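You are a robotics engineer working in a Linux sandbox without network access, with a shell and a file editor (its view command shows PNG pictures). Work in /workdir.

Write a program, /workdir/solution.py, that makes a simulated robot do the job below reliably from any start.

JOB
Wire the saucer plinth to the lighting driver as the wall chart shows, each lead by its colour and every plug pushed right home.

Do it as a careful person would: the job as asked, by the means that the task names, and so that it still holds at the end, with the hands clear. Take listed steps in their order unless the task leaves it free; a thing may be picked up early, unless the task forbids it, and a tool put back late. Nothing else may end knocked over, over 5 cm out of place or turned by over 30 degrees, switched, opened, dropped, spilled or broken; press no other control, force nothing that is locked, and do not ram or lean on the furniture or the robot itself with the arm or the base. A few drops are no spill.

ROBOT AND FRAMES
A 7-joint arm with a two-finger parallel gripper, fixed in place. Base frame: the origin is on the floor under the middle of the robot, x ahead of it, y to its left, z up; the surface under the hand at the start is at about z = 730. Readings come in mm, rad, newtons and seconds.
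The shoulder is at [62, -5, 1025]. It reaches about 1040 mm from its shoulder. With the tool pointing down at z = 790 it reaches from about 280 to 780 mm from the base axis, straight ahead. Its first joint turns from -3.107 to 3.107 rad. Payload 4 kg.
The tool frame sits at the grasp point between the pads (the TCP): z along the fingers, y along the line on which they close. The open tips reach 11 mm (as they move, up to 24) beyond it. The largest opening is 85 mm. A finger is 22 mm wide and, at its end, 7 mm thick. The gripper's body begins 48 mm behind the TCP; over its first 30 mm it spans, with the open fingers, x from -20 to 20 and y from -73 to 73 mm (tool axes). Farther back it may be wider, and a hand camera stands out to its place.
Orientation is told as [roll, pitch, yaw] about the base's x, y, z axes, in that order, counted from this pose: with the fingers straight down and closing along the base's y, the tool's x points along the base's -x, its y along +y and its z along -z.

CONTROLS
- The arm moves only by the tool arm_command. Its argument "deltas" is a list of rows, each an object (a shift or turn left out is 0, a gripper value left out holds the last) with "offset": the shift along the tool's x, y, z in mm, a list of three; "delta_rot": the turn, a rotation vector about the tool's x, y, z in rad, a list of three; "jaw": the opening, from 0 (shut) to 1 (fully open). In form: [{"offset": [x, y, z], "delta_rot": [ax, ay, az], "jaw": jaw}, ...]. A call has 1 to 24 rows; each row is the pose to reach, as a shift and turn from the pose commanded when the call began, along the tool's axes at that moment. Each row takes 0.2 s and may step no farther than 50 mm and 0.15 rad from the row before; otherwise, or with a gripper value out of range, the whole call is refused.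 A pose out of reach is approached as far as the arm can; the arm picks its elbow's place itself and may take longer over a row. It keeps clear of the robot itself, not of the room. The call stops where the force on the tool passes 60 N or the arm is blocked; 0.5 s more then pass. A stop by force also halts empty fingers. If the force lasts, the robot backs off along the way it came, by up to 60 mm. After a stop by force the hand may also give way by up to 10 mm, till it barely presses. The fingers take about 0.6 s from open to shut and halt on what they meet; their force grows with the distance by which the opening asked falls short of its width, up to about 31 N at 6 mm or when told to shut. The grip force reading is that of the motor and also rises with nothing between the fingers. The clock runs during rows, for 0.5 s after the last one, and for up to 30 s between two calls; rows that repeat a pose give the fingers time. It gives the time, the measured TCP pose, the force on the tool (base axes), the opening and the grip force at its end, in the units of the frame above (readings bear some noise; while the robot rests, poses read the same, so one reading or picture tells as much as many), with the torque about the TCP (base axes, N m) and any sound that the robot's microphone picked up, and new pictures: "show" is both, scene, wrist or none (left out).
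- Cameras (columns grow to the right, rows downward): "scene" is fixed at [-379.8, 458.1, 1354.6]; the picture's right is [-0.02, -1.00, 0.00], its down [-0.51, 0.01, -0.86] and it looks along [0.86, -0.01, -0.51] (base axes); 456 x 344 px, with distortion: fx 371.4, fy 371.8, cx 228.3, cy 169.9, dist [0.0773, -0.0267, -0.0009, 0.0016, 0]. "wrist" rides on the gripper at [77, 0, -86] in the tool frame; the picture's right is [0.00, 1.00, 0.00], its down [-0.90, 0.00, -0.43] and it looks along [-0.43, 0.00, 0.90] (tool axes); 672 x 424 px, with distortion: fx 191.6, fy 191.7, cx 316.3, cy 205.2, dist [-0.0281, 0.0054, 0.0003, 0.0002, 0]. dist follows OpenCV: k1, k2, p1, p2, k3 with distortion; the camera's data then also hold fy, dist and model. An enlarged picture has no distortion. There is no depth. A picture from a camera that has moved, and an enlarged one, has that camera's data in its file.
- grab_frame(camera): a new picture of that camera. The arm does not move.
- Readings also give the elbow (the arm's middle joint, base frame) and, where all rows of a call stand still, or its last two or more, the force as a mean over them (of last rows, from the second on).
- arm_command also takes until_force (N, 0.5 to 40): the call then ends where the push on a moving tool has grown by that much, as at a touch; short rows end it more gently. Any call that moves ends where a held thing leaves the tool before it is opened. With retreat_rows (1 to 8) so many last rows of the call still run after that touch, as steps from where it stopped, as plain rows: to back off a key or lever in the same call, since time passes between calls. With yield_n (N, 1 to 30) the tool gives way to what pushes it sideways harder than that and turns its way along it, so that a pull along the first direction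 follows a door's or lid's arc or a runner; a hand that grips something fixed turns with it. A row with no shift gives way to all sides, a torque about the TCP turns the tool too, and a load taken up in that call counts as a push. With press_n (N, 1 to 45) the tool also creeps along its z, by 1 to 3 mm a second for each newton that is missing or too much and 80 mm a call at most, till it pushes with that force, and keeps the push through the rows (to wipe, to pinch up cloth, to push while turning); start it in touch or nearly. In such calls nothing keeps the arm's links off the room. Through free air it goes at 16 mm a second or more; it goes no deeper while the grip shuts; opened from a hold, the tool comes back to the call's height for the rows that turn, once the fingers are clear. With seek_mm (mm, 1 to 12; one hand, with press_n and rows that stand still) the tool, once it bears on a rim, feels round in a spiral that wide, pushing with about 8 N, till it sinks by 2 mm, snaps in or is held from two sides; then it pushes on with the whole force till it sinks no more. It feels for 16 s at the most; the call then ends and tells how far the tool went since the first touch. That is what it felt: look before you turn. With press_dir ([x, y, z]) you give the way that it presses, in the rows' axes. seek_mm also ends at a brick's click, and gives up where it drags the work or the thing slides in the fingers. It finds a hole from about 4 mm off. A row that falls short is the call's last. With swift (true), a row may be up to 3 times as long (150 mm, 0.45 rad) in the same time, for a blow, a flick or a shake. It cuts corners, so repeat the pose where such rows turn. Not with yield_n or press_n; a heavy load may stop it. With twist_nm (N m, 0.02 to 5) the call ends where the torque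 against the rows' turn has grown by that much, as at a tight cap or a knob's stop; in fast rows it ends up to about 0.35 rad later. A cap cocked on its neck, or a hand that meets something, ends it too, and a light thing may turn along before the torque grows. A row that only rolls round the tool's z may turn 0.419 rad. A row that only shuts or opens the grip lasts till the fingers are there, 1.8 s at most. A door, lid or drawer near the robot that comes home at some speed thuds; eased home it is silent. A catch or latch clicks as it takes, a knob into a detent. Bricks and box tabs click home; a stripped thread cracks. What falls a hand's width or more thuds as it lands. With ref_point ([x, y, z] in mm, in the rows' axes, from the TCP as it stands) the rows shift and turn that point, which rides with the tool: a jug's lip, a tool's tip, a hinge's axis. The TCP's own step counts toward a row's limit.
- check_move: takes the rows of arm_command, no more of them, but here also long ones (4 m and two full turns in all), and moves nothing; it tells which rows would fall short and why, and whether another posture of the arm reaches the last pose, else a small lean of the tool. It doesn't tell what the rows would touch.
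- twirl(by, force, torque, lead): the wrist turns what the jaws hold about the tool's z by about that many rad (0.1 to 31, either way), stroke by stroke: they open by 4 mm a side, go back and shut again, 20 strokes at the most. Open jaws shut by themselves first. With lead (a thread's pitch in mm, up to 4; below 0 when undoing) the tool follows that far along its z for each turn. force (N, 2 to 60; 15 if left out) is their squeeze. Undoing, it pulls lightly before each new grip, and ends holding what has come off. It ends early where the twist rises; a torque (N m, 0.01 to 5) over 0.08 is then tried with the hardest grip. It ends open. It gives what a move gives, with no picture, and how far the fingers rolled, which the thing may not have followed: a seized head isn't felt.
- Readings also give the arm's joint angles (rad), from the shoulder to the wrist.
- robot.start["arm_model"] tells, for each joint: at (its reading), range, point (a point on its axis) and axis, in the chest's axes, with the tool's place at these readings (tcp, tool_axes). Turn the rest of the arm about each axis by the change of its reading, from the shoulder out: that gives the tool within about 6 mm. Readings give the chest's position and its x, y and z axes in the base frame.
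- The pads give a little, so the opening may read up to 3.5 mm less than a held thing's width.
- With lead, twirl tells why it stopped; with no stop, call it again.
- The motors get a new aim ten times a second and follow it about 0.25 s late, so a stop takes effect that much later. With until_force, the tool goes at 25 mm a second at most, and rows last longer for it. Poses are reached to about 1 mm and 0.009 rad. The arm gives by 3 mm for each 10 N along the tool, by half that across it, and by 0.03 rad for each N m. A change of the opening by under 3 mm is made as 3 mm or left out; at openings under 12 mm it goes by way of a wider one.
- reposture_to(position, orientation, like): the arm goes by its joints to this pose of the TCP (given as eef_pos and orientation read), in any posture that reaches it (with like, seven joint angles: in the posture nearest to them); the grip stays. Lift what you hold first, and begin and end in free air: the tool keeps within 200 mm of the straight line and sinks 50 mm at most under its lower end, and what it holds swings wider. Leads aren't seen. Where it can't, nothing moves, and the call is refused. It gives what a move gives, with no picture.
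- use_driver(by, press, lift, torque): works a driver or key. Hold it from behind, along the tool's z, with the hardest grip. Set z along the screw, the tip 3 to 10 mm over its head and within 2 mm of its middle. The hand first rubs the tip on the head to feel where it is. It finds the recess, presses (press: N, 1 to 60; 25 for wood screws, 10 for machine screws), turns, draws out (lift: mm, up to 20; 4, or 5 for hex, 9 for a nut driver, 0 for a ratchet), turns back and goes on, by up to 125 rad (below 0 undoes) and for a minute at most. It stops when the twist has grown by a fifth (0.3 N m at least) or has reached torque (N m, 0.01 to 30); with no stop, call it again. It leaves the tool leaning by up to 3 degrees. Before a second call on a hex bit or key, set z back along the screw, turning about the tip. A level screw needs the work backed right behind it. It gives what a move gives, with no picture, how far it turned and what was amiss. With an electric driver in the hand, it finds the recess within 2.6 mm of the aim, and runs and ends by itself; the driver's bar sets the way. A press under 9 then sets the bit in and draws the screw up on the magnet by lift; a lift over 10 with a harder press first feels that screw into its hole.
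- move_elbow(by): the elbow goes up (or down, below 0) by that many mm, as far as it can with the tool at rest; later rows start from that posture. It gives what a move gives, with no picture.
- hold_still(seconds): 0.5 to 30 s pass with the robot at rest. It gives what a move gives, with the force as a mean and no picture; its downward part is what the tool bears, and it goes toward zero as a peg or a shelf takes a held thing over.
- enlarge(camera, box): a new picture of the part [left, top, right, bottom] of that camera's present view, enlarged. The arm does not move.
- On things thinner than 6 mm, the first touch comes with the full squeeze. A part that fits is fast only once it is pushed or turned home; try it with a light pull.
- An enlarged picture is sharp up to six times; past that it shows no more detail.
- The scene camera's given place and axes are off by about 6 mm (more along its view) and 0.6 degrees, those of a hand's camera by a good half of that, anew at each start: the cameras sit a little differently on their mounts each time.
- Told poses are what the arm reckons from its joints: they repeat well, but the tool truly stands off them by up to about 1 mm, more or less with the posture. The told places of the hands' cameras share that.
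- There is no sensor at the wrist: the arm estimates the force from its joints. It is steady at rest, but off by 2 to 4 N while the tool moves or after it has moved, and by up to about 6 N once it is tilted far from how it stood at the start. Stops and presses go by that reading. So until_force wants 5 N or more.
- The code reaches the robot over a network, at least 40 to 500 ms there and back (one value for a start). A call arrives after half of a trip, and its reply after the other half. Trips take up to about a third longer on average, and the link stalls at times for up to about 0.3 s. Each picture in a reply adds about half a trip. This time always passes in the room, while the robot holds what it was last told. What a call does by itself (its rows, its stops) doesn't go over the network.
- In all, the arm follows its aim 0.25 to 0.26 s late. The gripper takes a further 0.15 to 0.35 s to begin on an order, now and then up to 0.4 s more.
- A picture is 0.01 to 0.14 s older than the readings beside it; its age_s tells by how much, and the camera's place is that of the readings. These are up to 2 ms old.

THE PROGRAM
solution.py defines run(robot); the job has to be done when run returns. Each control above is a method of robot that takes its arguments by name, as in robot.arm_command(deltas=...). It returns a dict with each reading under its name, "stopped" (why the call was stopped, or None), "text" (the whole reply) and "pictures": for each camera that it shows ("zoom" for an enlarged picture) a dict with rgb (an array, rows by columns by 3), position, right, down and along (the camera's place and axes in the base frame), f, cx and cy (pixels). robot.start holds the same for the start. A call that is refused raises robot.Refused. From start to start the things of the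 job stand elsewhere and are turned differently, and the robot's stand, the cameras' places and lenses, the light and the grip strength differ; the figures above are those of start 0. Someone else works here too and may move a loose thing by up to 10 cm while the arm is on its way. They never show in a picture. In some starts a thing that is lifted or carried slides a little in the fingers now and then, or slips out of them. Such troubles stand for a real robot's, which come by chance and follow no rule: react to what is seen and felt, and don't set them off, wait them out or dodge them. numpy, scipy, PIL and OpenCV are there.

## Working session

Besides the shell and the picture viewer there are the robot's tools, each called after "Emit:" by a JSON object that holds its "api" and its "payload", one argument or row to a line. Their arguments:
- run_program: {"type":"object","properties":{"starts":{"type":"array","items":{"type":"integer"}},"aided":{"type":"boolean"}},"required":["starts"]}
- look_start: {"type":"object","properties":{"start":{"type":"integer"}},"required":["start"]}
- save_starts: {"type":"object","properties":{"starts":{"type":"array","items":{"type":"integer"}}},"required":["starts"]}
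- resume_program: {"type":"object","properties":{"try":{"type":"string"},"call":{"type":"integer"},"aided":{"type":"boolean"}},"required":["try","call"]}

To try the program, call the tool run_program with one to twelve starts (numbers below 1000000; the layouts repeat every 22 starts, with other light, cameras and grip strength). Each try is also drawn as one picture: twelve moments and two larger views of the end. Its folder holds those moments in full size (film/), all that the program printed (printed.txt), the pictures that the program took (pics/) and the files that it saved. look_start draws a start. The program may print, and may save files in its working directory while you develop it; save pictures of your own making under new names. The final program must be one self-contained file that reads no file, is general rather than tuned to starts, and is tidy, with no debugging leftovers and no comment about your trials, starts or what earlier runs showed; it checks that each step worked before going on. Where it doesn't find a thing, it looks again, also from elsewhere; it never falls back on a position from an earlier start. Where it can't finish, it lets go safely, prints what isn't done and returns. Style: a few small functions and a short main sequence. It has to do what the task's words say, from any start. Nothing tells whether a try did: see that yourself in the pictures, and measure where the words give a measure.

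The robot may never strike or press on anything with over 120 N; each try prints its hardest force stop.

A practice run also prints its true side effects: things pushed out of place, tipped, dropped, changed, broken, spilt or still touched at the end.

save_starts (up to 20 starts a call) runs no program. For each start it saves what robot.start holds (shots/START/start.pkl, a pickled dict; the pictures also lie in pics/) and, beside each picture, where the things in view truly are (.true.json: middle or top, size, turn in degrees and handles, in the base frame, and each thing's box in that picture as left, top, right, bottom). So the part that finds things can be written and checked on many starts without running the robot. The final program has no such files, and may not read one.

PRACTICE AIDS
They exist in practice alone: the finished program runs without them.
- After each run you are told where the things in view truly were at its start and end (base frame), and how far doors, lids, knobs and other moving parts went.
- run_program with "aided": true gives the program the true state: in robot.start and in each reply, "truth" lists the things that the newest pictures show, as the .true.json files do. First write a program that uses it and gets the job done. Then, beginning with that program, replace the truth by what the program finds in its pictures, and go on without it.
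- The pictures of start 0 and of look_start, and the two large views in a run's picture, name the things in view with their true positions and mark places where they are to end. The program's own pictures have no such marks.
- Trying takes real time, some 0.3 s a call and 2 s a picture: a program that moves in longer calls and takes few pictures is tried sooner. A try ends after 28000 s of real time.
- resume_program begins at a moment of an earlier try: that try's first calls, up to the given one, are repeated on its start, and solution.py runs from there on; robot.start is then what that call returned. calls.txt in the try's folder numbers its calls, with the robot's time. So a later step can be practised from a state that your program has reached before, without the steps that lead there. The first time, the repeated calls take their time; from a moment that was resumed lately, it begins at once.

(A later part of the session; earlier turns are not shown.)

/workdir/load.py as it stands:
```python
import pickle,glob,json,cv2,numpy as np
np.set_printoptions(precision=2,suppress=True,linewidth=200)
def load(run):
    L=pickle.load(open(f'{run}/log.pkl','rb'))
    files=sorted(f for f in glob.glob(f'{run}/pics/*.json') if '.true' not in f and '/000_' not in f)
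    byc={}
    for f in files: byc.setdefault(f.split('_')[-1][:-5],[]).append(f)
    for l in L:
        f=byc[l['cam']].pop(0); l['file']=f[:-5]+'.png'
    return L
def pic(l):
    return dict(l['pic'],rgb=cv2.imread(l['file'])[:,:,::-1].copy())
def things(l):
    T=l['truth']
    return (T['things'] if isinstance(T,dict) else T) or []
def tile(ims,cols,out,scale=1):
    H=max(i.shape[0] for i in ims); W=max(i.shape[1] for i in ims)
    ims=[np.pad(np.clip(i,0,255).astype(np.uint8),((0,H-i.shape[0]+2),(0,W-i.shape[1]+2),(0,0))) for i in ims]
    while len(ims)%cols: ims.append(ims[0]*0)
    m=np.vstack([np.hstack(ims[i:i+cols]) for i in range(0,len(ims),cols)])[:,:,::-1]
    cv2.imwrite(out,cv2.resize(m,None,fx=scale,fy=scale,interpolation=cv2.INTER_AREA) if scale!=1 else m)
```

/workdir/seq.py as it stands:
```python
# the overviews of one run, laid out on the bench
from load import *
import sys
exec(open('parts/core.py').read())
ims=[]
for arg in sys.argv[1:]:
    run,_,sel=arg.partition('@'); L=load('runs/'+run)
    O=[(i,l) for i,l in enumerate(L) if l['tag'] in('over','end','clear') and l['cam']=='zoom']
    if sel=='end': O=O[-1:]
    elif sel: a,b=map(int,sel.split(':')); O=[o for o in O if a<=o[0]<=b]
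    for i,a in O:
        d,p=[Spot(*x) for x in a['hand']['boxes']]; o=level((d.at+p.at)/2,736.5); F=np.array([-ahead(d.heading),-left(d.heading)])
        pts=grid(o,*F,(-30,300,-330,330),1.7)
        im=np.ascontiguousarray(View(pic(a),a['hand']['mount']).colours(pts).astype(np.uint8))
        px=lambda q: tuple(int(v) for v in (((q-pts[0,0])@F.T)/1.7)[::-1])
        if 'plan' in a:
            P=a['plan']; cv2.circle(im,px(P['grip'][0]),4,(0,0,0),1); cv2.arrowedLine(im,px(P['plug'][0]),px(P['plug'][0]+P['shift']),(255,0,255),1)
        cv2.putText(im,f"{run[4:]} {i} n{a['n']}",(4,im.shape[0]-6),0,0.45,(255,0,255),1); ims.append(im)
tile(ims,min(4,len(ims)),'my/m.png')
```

View /workdir/my/m.png

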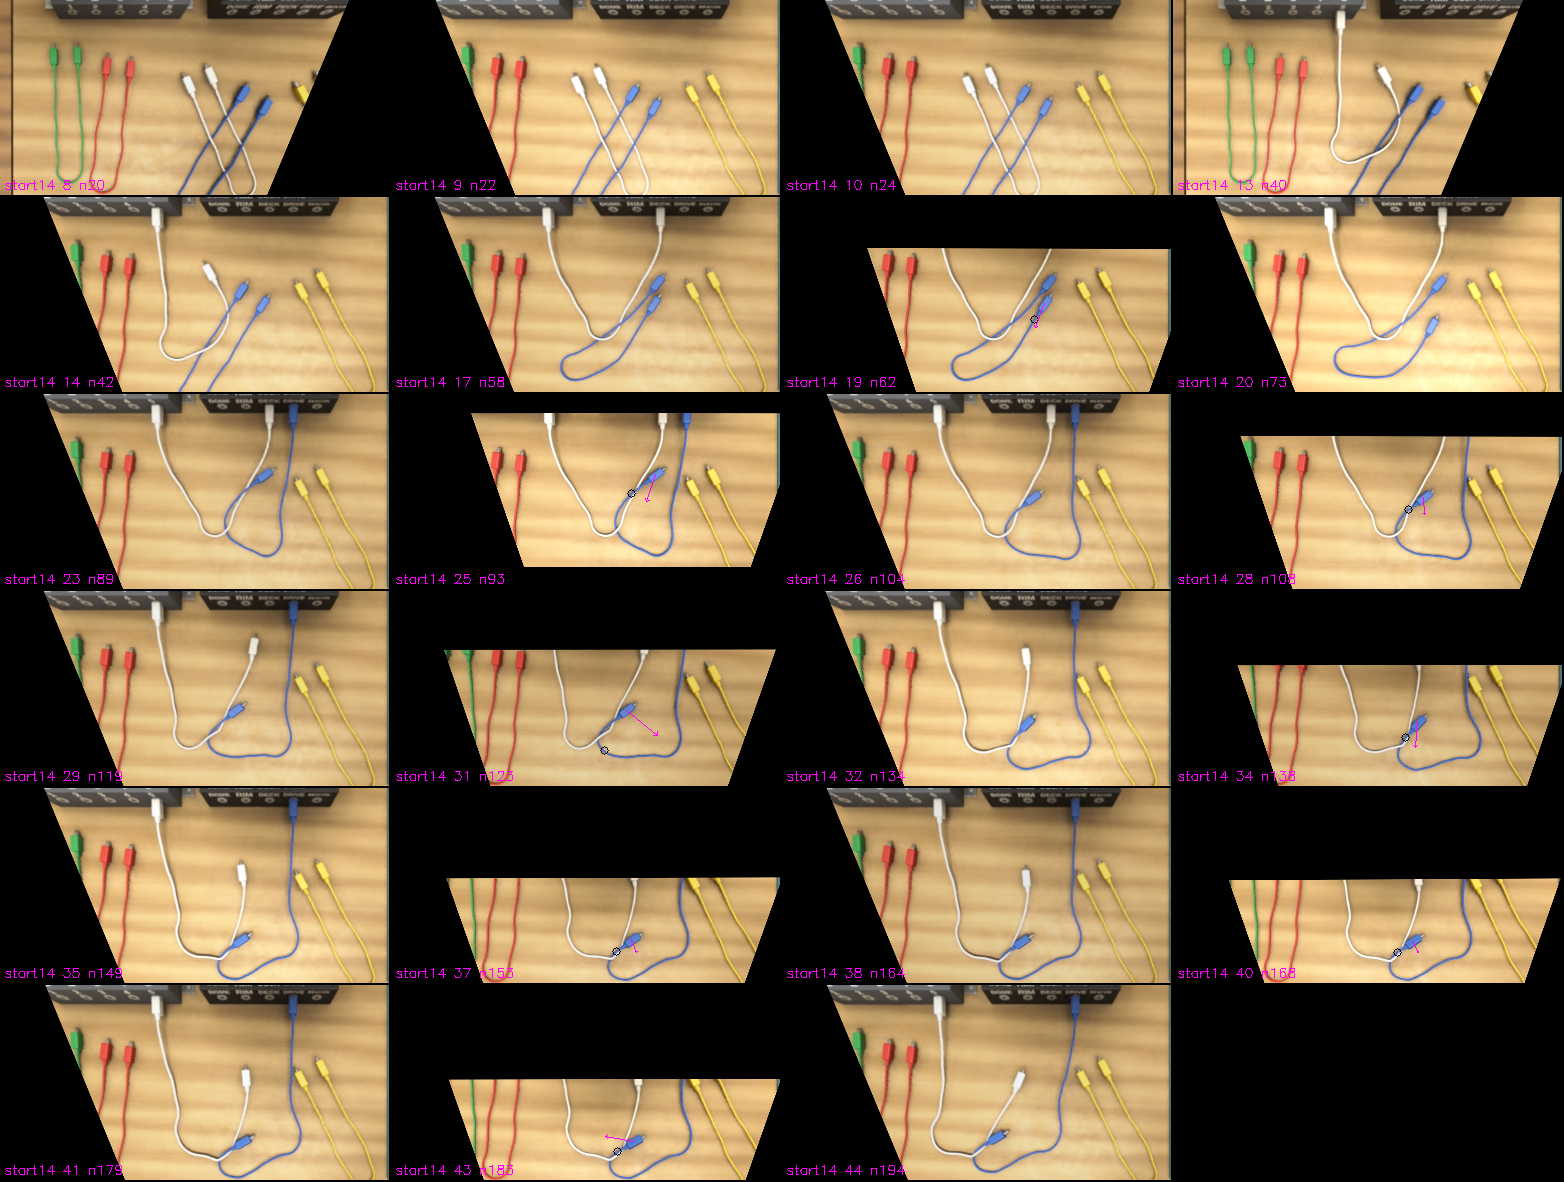

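```bash
cd /workdir && cat > forces.py <<'E'
import sys,re,numpy as np
for d in sys.argv[2:]:
    print('==',d); last=''; L=open(d+'/dbg.txt').read().split('\n')
    for k,l in enumerate(L):
        if l and not l.startswith('  '):
            if l.split()[0] in('CLOSE','CLEAR','CORD','PUSH','FAILED','GAPS','REPRESS'): last=' '.join(l.split()[:2]); k0=k
            continue
        m=re.match(r'  \. (\d+) ([\d.]+) (\[.*?\]) (\[.*?\]) F (\[.*?\]) w ([\d.]+)',l)
        if m:
            F=np.array(eval(m[5]))
            if k+1<len(L) and L[k+1].startswith('PUSH'): continue
            if (np.linalg.norm(F)>float(sys.argv[1]) or 'stopped' in l or 'REACH' in l or 'heard' in l): print(m[1],m[2],last,'+%d'%(k-k0) if last else '',m[3],'F',m[5],'w',m[6],l[l.find('{'):][:110] if '{' in l else '', 'OOR' if 'REACH' in l else '')
E
python forces.py 9 runs/011_start3 runs/011_start9 runs/011_start1 | cut -c1-220
```

```text
== runs/011_start3
232 323.3 CORD 2.5 +1 [174.6, 500.1, 770.1] F [2.7, 34.3, -0.2] w 2.5  
233 325.1 CORD 2.5 +2 [150.0, 509.3, 795.2] F [6.2, 17.8, -5.1] w 2.5 {'stopped': 'stopped in row 3: the arm was blocked; the commanded pose is now the m', 'stops so far': '1', 'st 
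234 327.0 CORD 2.5 +3 [152.7, 503.2, 777.8] F [4.4, 22.4, -0.4] w 2.5 {'stopped': 'stopped in row 5: the force on the tool passed its limit at 61 N (the ', 'stops so far': '2, the  
== runs/011_start9
194 265.1 CORD 4.3 +1 [249.4, 521.1, 772.3] F [3.8, 29.2, 0.3] w 4.8  
195 266.4 CORD 4.3 +2 [224.1, 523.3, 788.2] F [15.6, 35.2, -6.9] w 5.3  
196 268.1 CORD 4.3 +3 [221.1, 529.1, 773.5] F [7.1, 11.7, -0.2] w 4.8 {'stopped': 'stopped in row 3: the arm was blocked; the commanded pose is now the m', 'stops so far': '1', 'st 
== runs/011_start1
```

```bash
cd /workdir && python forces.py 7 runs/011_start14 | cut -c1-200; python seq.py 011_start14@56:80
```

```text
== runs/011_start14
113 198.8 CORD 2.7 +1 [392.0, 16.1, 769.3] F [32.3, -18.0, 1.9] w 2.7  
114 200.3 CORD 2.7 +2 [380.2, -12.2, 788.6] F [32.8, -7.5, -2.7] w 2.7  
115 201.8 CORD 2.7 +3 [349.3, -2.9, 755.5] F [0.9, -0.7, 2.1] w 2.7 {'heard': 'pop'}  
128 222.3 CORD 2.7 +1 [290.4, -4.9, 762.6] F [-0.4, 1.1, -0.1] w 2.7 {'out of reach, approached as far as the arm can': 'row 5 (row 5: joint 4 at its end (1 is at the shoulder); s OOR
130 225.2 CORD 2.7 +3 [285.5, -16.7, 768.9] F [2.1, -0.7, 1.7] w 2.4 {'out of reach, approached as far as the arm can': 'row 3 (row 3: joint 4 at its end (1 is at the shoulder); s OOR
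305 521.8 CLOSE green +7 [515.4, 125.9, 824.3] F [-0.7, 18.1, -8.2] w 12.9 {'stopped': 'stopped in row 9: the arm was blocked; the commanded pose is now the m', 'stops so far': '1', 'st 
306 523.5 FAILED 12.9 +1 [487.6, 126.9, 824.5] F [6.3, 23.1, -10.7] w 12.9 {'stops so far': '1'}  
307 527.5 FAILED 12.9 +2 [488.6, 122.3, 766.1] F [2.5, 3.0, 1.1] w 12.9 {'stopped': 'stopped in row 9: the force on the tool changed by as much as was aske', 'stops so far': '1', 'st 
318 545.1 CLEAR green +3 [454.4, 127.2, 757.5] F [-0.3, -1.6, 9.7] w 15.9 {'stops so far': '1'}  
319 547.2 CLEAR green +4 [455.9, 126.9, 757.5] F [2.1, -1.2, 7.4] w 2.7 {'stops so far': '1'}  
320 549.0 CORD 2.7 +1 [439.7, 126.0, 770.8] F [41.6, 16.2, 1.7] w 2.7 {'stops so far': '1'}  
321 550.8 CORD 2.7 +2 [400.8, 135.8, 783.7] F [19.0, -14.9, -0.5] w 2.7 {'heard': 'pop', 'stops so far': '1'}  
322 552.3 CORD 2.7 +3 [401.9, 143.1, 760.2] F [22.1, -22.8, 4.8] w 2.7 {'stops so far': '1'}  
323 554.5 CORD 2.7 +4 [394.0, 157.3, 759.0] F [10.3, 0.8, 1.2] w 23.1 {'stops so far': '1'}  
324 556.0 CORD 2.7 +5 [396.4, 158.2, 822.0] F [15.4, 1.2, -7.2] w 23.1 {'stops so far': '1'}  
325 557.9 CORD 2.7 +6 [458.6, 166.5, 913.7] F [-0.4, -0.4, 0.5] w 22.8 {'stopped': 'stopped in row 5: the force on the tool passed its limit at 67 N (the ', 'heard': 'thud', 'stops  
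333 568.0 CLEAR green +3 [458.6, 159.9, 757.1] F [0.4, -1.3, 7.1] w 15.9 {'stops so far': '2, the hardest at 67 N'}  
335 571.8 CORD 2.7 +1 [414.5, 155.1, 762.3] F [0.0, -1.5, 1.3] w 2.7 {'heard': 'pop', 'stops so far': '2, the hardest at 67 N'}  
363 613.2 CLEAR green +3 [346.9, 232.3, 757.1] F [0.6, -0.9, 8.2] w 16.5 {'stops so far': '2, the hardest at 67 N'}  
435 737.5 CLEAR green +3 [362.8, 125.4, 757.0] F [-0.4, -1.8, 7.9] w 15.6 {'stops so far': '2, the hardest at 67 N'}  
436 739.6 CLEAR green +4 [361.8, 127.2, 756.9] F [-1.8, 1.2, 7.4] w 6.0 {'stops so far': '2, the hardest at 67 N'}  
```

View /workdir/my/m.png

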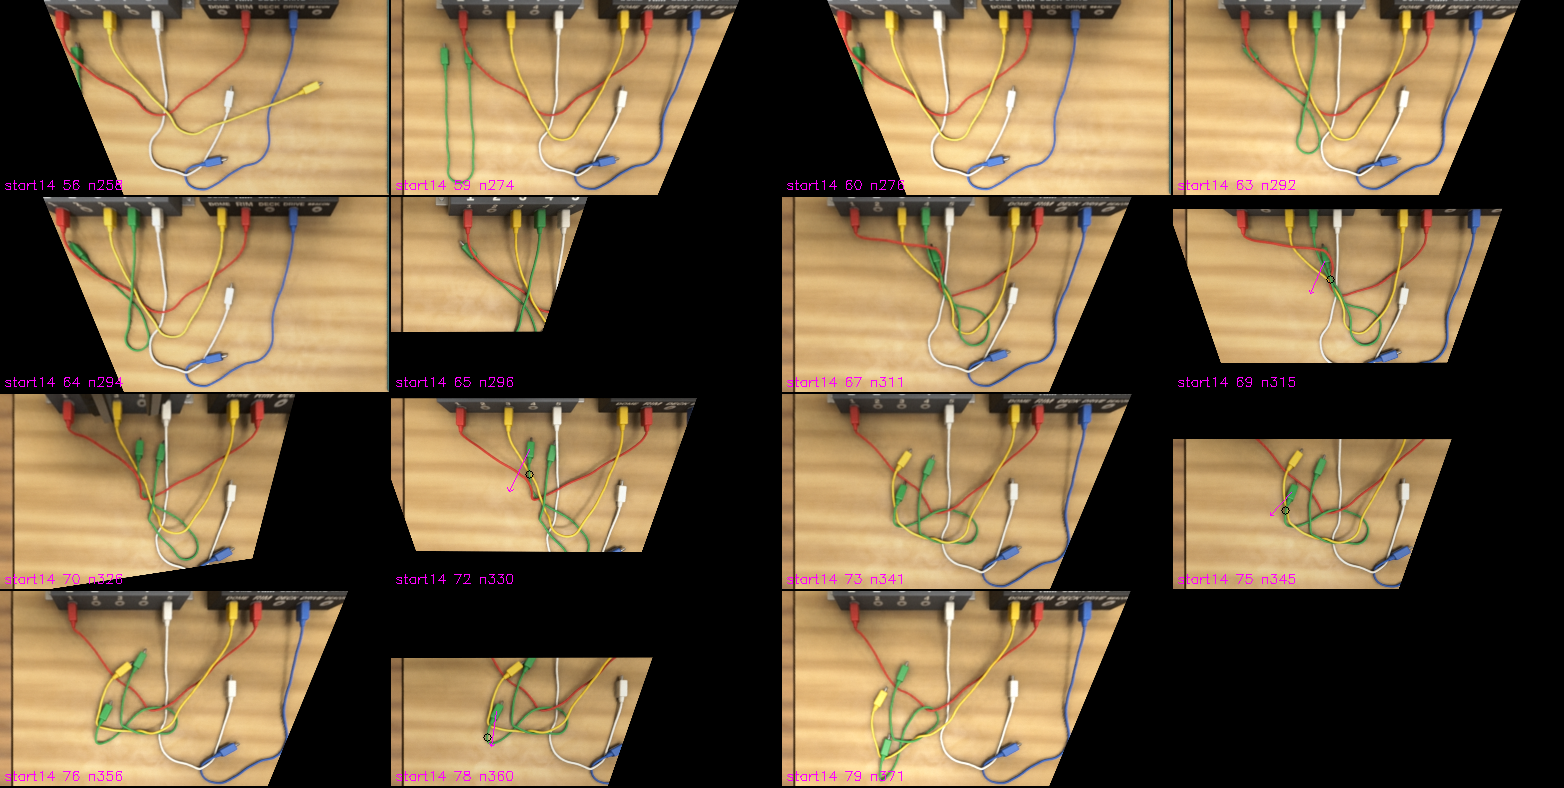

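```bash
cd /workdir && ls shots | tr '\n' ' '; python - <<'E'
import json,glob
f=glob.glob('/workdir/shots/0/pics/*scene*.true.json')[0]
T=json.load(open(f)); T=T['things'] if isinstance(T,dict) else T
for t in T: print({k:v for k,v in t.items() if k!='box'})
E
cat t8.py | head -40; grep -n "joints allow\|range" -m3 runs/011_start1/calls.txt; python - <<'E'
import pickle
s=pickle.load(open('/workdir/shots/0/start.pkl','rb'))
print([j['range'] for j in s['arm_model']['joints']] if 'joints' in s['arm_model'] else s['arm_model'])
E
```

```text
0 1 10 11 12 13 14 15 16 17 18 19 2 20 21 22 23 24 25 3 4 44 45 5 6 7 8 9 {'name': 'green lead', 'centre': [138.0, 534.0, 733.0], 'corners': [[65.0, 483.0, 732.0], [85.0, 462.0, 732.0], [223.0, 594.0, 736.0], [194.0, 621.0, 736.0]], 'top_z': 737.0}
{'name': 'green plug', 'centre': [209.0, 637.0, 736.0], 'size': [13.0, 13.0, 46.0], 'yaw': -44.0, 'tilt': 90, 'foot_top_z': [730.0, 743.0]}
{'name': 'green plug', 'centre': [237.0, 609.0, 736.0], 'size': [13.0, 13.0, 46.0], 'yaw': -44.0, 'tilt': 90, 'foot_top_z': [730.0, 743.0]}
{'name': 'red lead', 'centre': [236.0, 477.0, 733.0], 'corners': [[174.0, 414.0, 732.0], [201.0, 398.0, 732.0], [310.0, 550.0, 736.0], [277.0, 572.0, 736.0]], 'top_z': 737.0}
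{'name': 'red plug', 'centre': [289.0, 590.0, 736.0], 'size': [13.0, 13.0, 46.0], 'yaw': -34.0, 'tilt': 90, 'foot_top_z': [730.0, 743.0]}
{'name': 'red plug', 'centre': [322.0, 567.0, 736.0], 'size': [13.0, 13.0, 46.0], 'yaw': -34.0, 'tilt': 90, 'foot_top_z': [730.0, 743.0]}
{'name': 'white lead', 'centre': [381.0, 394.0, 734.0], 'corners': [[326.0, 333.0, 735.0], [371.0, 314.0, 732.0], [442.0, 477.0, 736.0], [405.0, 493.0, 737.0]], 'top_z': 739.0}
{'name': 'white plug', 'centre': [414.0, 513.0, 736.0], 'size': [13.0, 13.0, 46.0], 'yaw': -23.0, 'tilt': 90, 'foot_top_z': [730.0, 743.0]}
{'name': 'white plug', 'centre': [450.0, 497.0, 736.0], 'size': [13.0, 13.0, 46.0], 'yaw': -23.0, 'tilt': 90, 'foot_top_z': [730.0, 743.0]}
{'name': 'blue lead', 'centre': [259.0, 342.0, 732.0], 'corners': [[196.0, 277.0, 728.0], [351.0, 388.0, 736.0], [327.0, 420.0, 736.0], [179.0, 301.0, 728.0]], 'top_z': 737.0}
{'name': 'blue plug', 'centre': [343.0, 433.0, 736.0], 'size': [13.0, 13.0, 46.0], 'yaw': -52.0, 'tilt': 90, 'foot_top_z': [730.0, 743.0]}
{'name': 'blue plug', 'centre': [368.0, 401.0, 736.0], 'size': [13.0, 13.0, 46.0], 'yaw': -52.0, 'tilt': 90, 'foot_top_z': [730.0, 743.0]}
{'name': 'yellow lead', 'centre': [474.0, 291.0, 732.0], 'corners': [[417.0, 226.0, 732.0], [564.0, 340.0, 736.0], [539.0, 371.0, 736.0], [398.0, 247.0, 732.0]], 'top_z': 737.0}
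{'name': 'yellow plug', 'centre': [555.0, 385.0, 736.0], 'size': [13.0, 13.0, 46.0], 'yaw': -50.0, 'tilt': 90, 'foot_top_z': [730.0, 743.0]}
{'name': 'yellow plug', 'centre': [581.0, 354.0, 736.0], 'size': [13.0, 13.0, 46.0], 'yaw': -50.0, 'tilt': 90, 'foot_top_z': [730.0, 743.0]}
{'name': 'spacer', 'centre': [580.0, 141.0, 743.0], 'size': [18.0, 18.0, 23.0], 'yaw': -45.0, 'tilt': 0, 'foot_top_z': [732.0, 755.0]}
from load import *
import sys
exec(open('parts/core.py').read()+open('parts/plugs.py').read()+open('parts/work.py').read())
COL=dict(red=(255,0,0),blue=(0,80,255),yellow=(255,255,0),green=(0,255,0),white=(255,255,255))
ims=[]
for a in sys.argv[2:]:
    run,idx=a.split(':'); L=load('runs/'+run)
    for i in idx.split(','):
        l=L[int(i)]; im=pic(l)['rgb']; P=paints(im.astype(np.float32))
        ims+=[im,sum(P[c][...,None]*np.array(COL[c]) for c in COL)]
tile(ims,int(sys.argv[1]),'my/m.png',min(1,1500/(674*int(sys.argv[1]))))
{'at': [0.39148, 0.40544, -0.29531, 1.38178, 0.11816, 1.36991, 2.45358], 'range': [[-3.05433, 3.05433], [-2.19911, 2.19911], [-3.05433, 3.05433], [0.03491, 2.53073], [-3.05433, 3.05433], [-2.04204, 2.04204], [-3.05433, 3.05433]], 'point': [[60.0, 0.0, -128.4], [62.0, -5.0, 0.0], [141.2, 20.8, 193.3], [214.0, 57.4, 387.4], [368.0, 192.1, 346.8], [448.2, 258.1, 325.9], [448.3, 258.3, 158.4]], 'axis': [[0.0, 0.0, 1.0], [-0.3815, 0.9244, 0.0], [-0.3647, -0.1505, -0.9189], [-0.6122, 0.7823, 0.1148], [-0.7576, -0.622, 0.198], [-0.6346, 0.7728, -0.0006], [-0.0016, -0.0005, 1.0]], 'slides': [False, False, False, False, False, False, False], 'tcp': [448.5, 258.4, 16.4], 'tool_axes': [[-1.0, 0.0004, -0.0016], [0.0004, 1.0, 0.0005], [0.0016, 0.0005, -1.0]]}
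```

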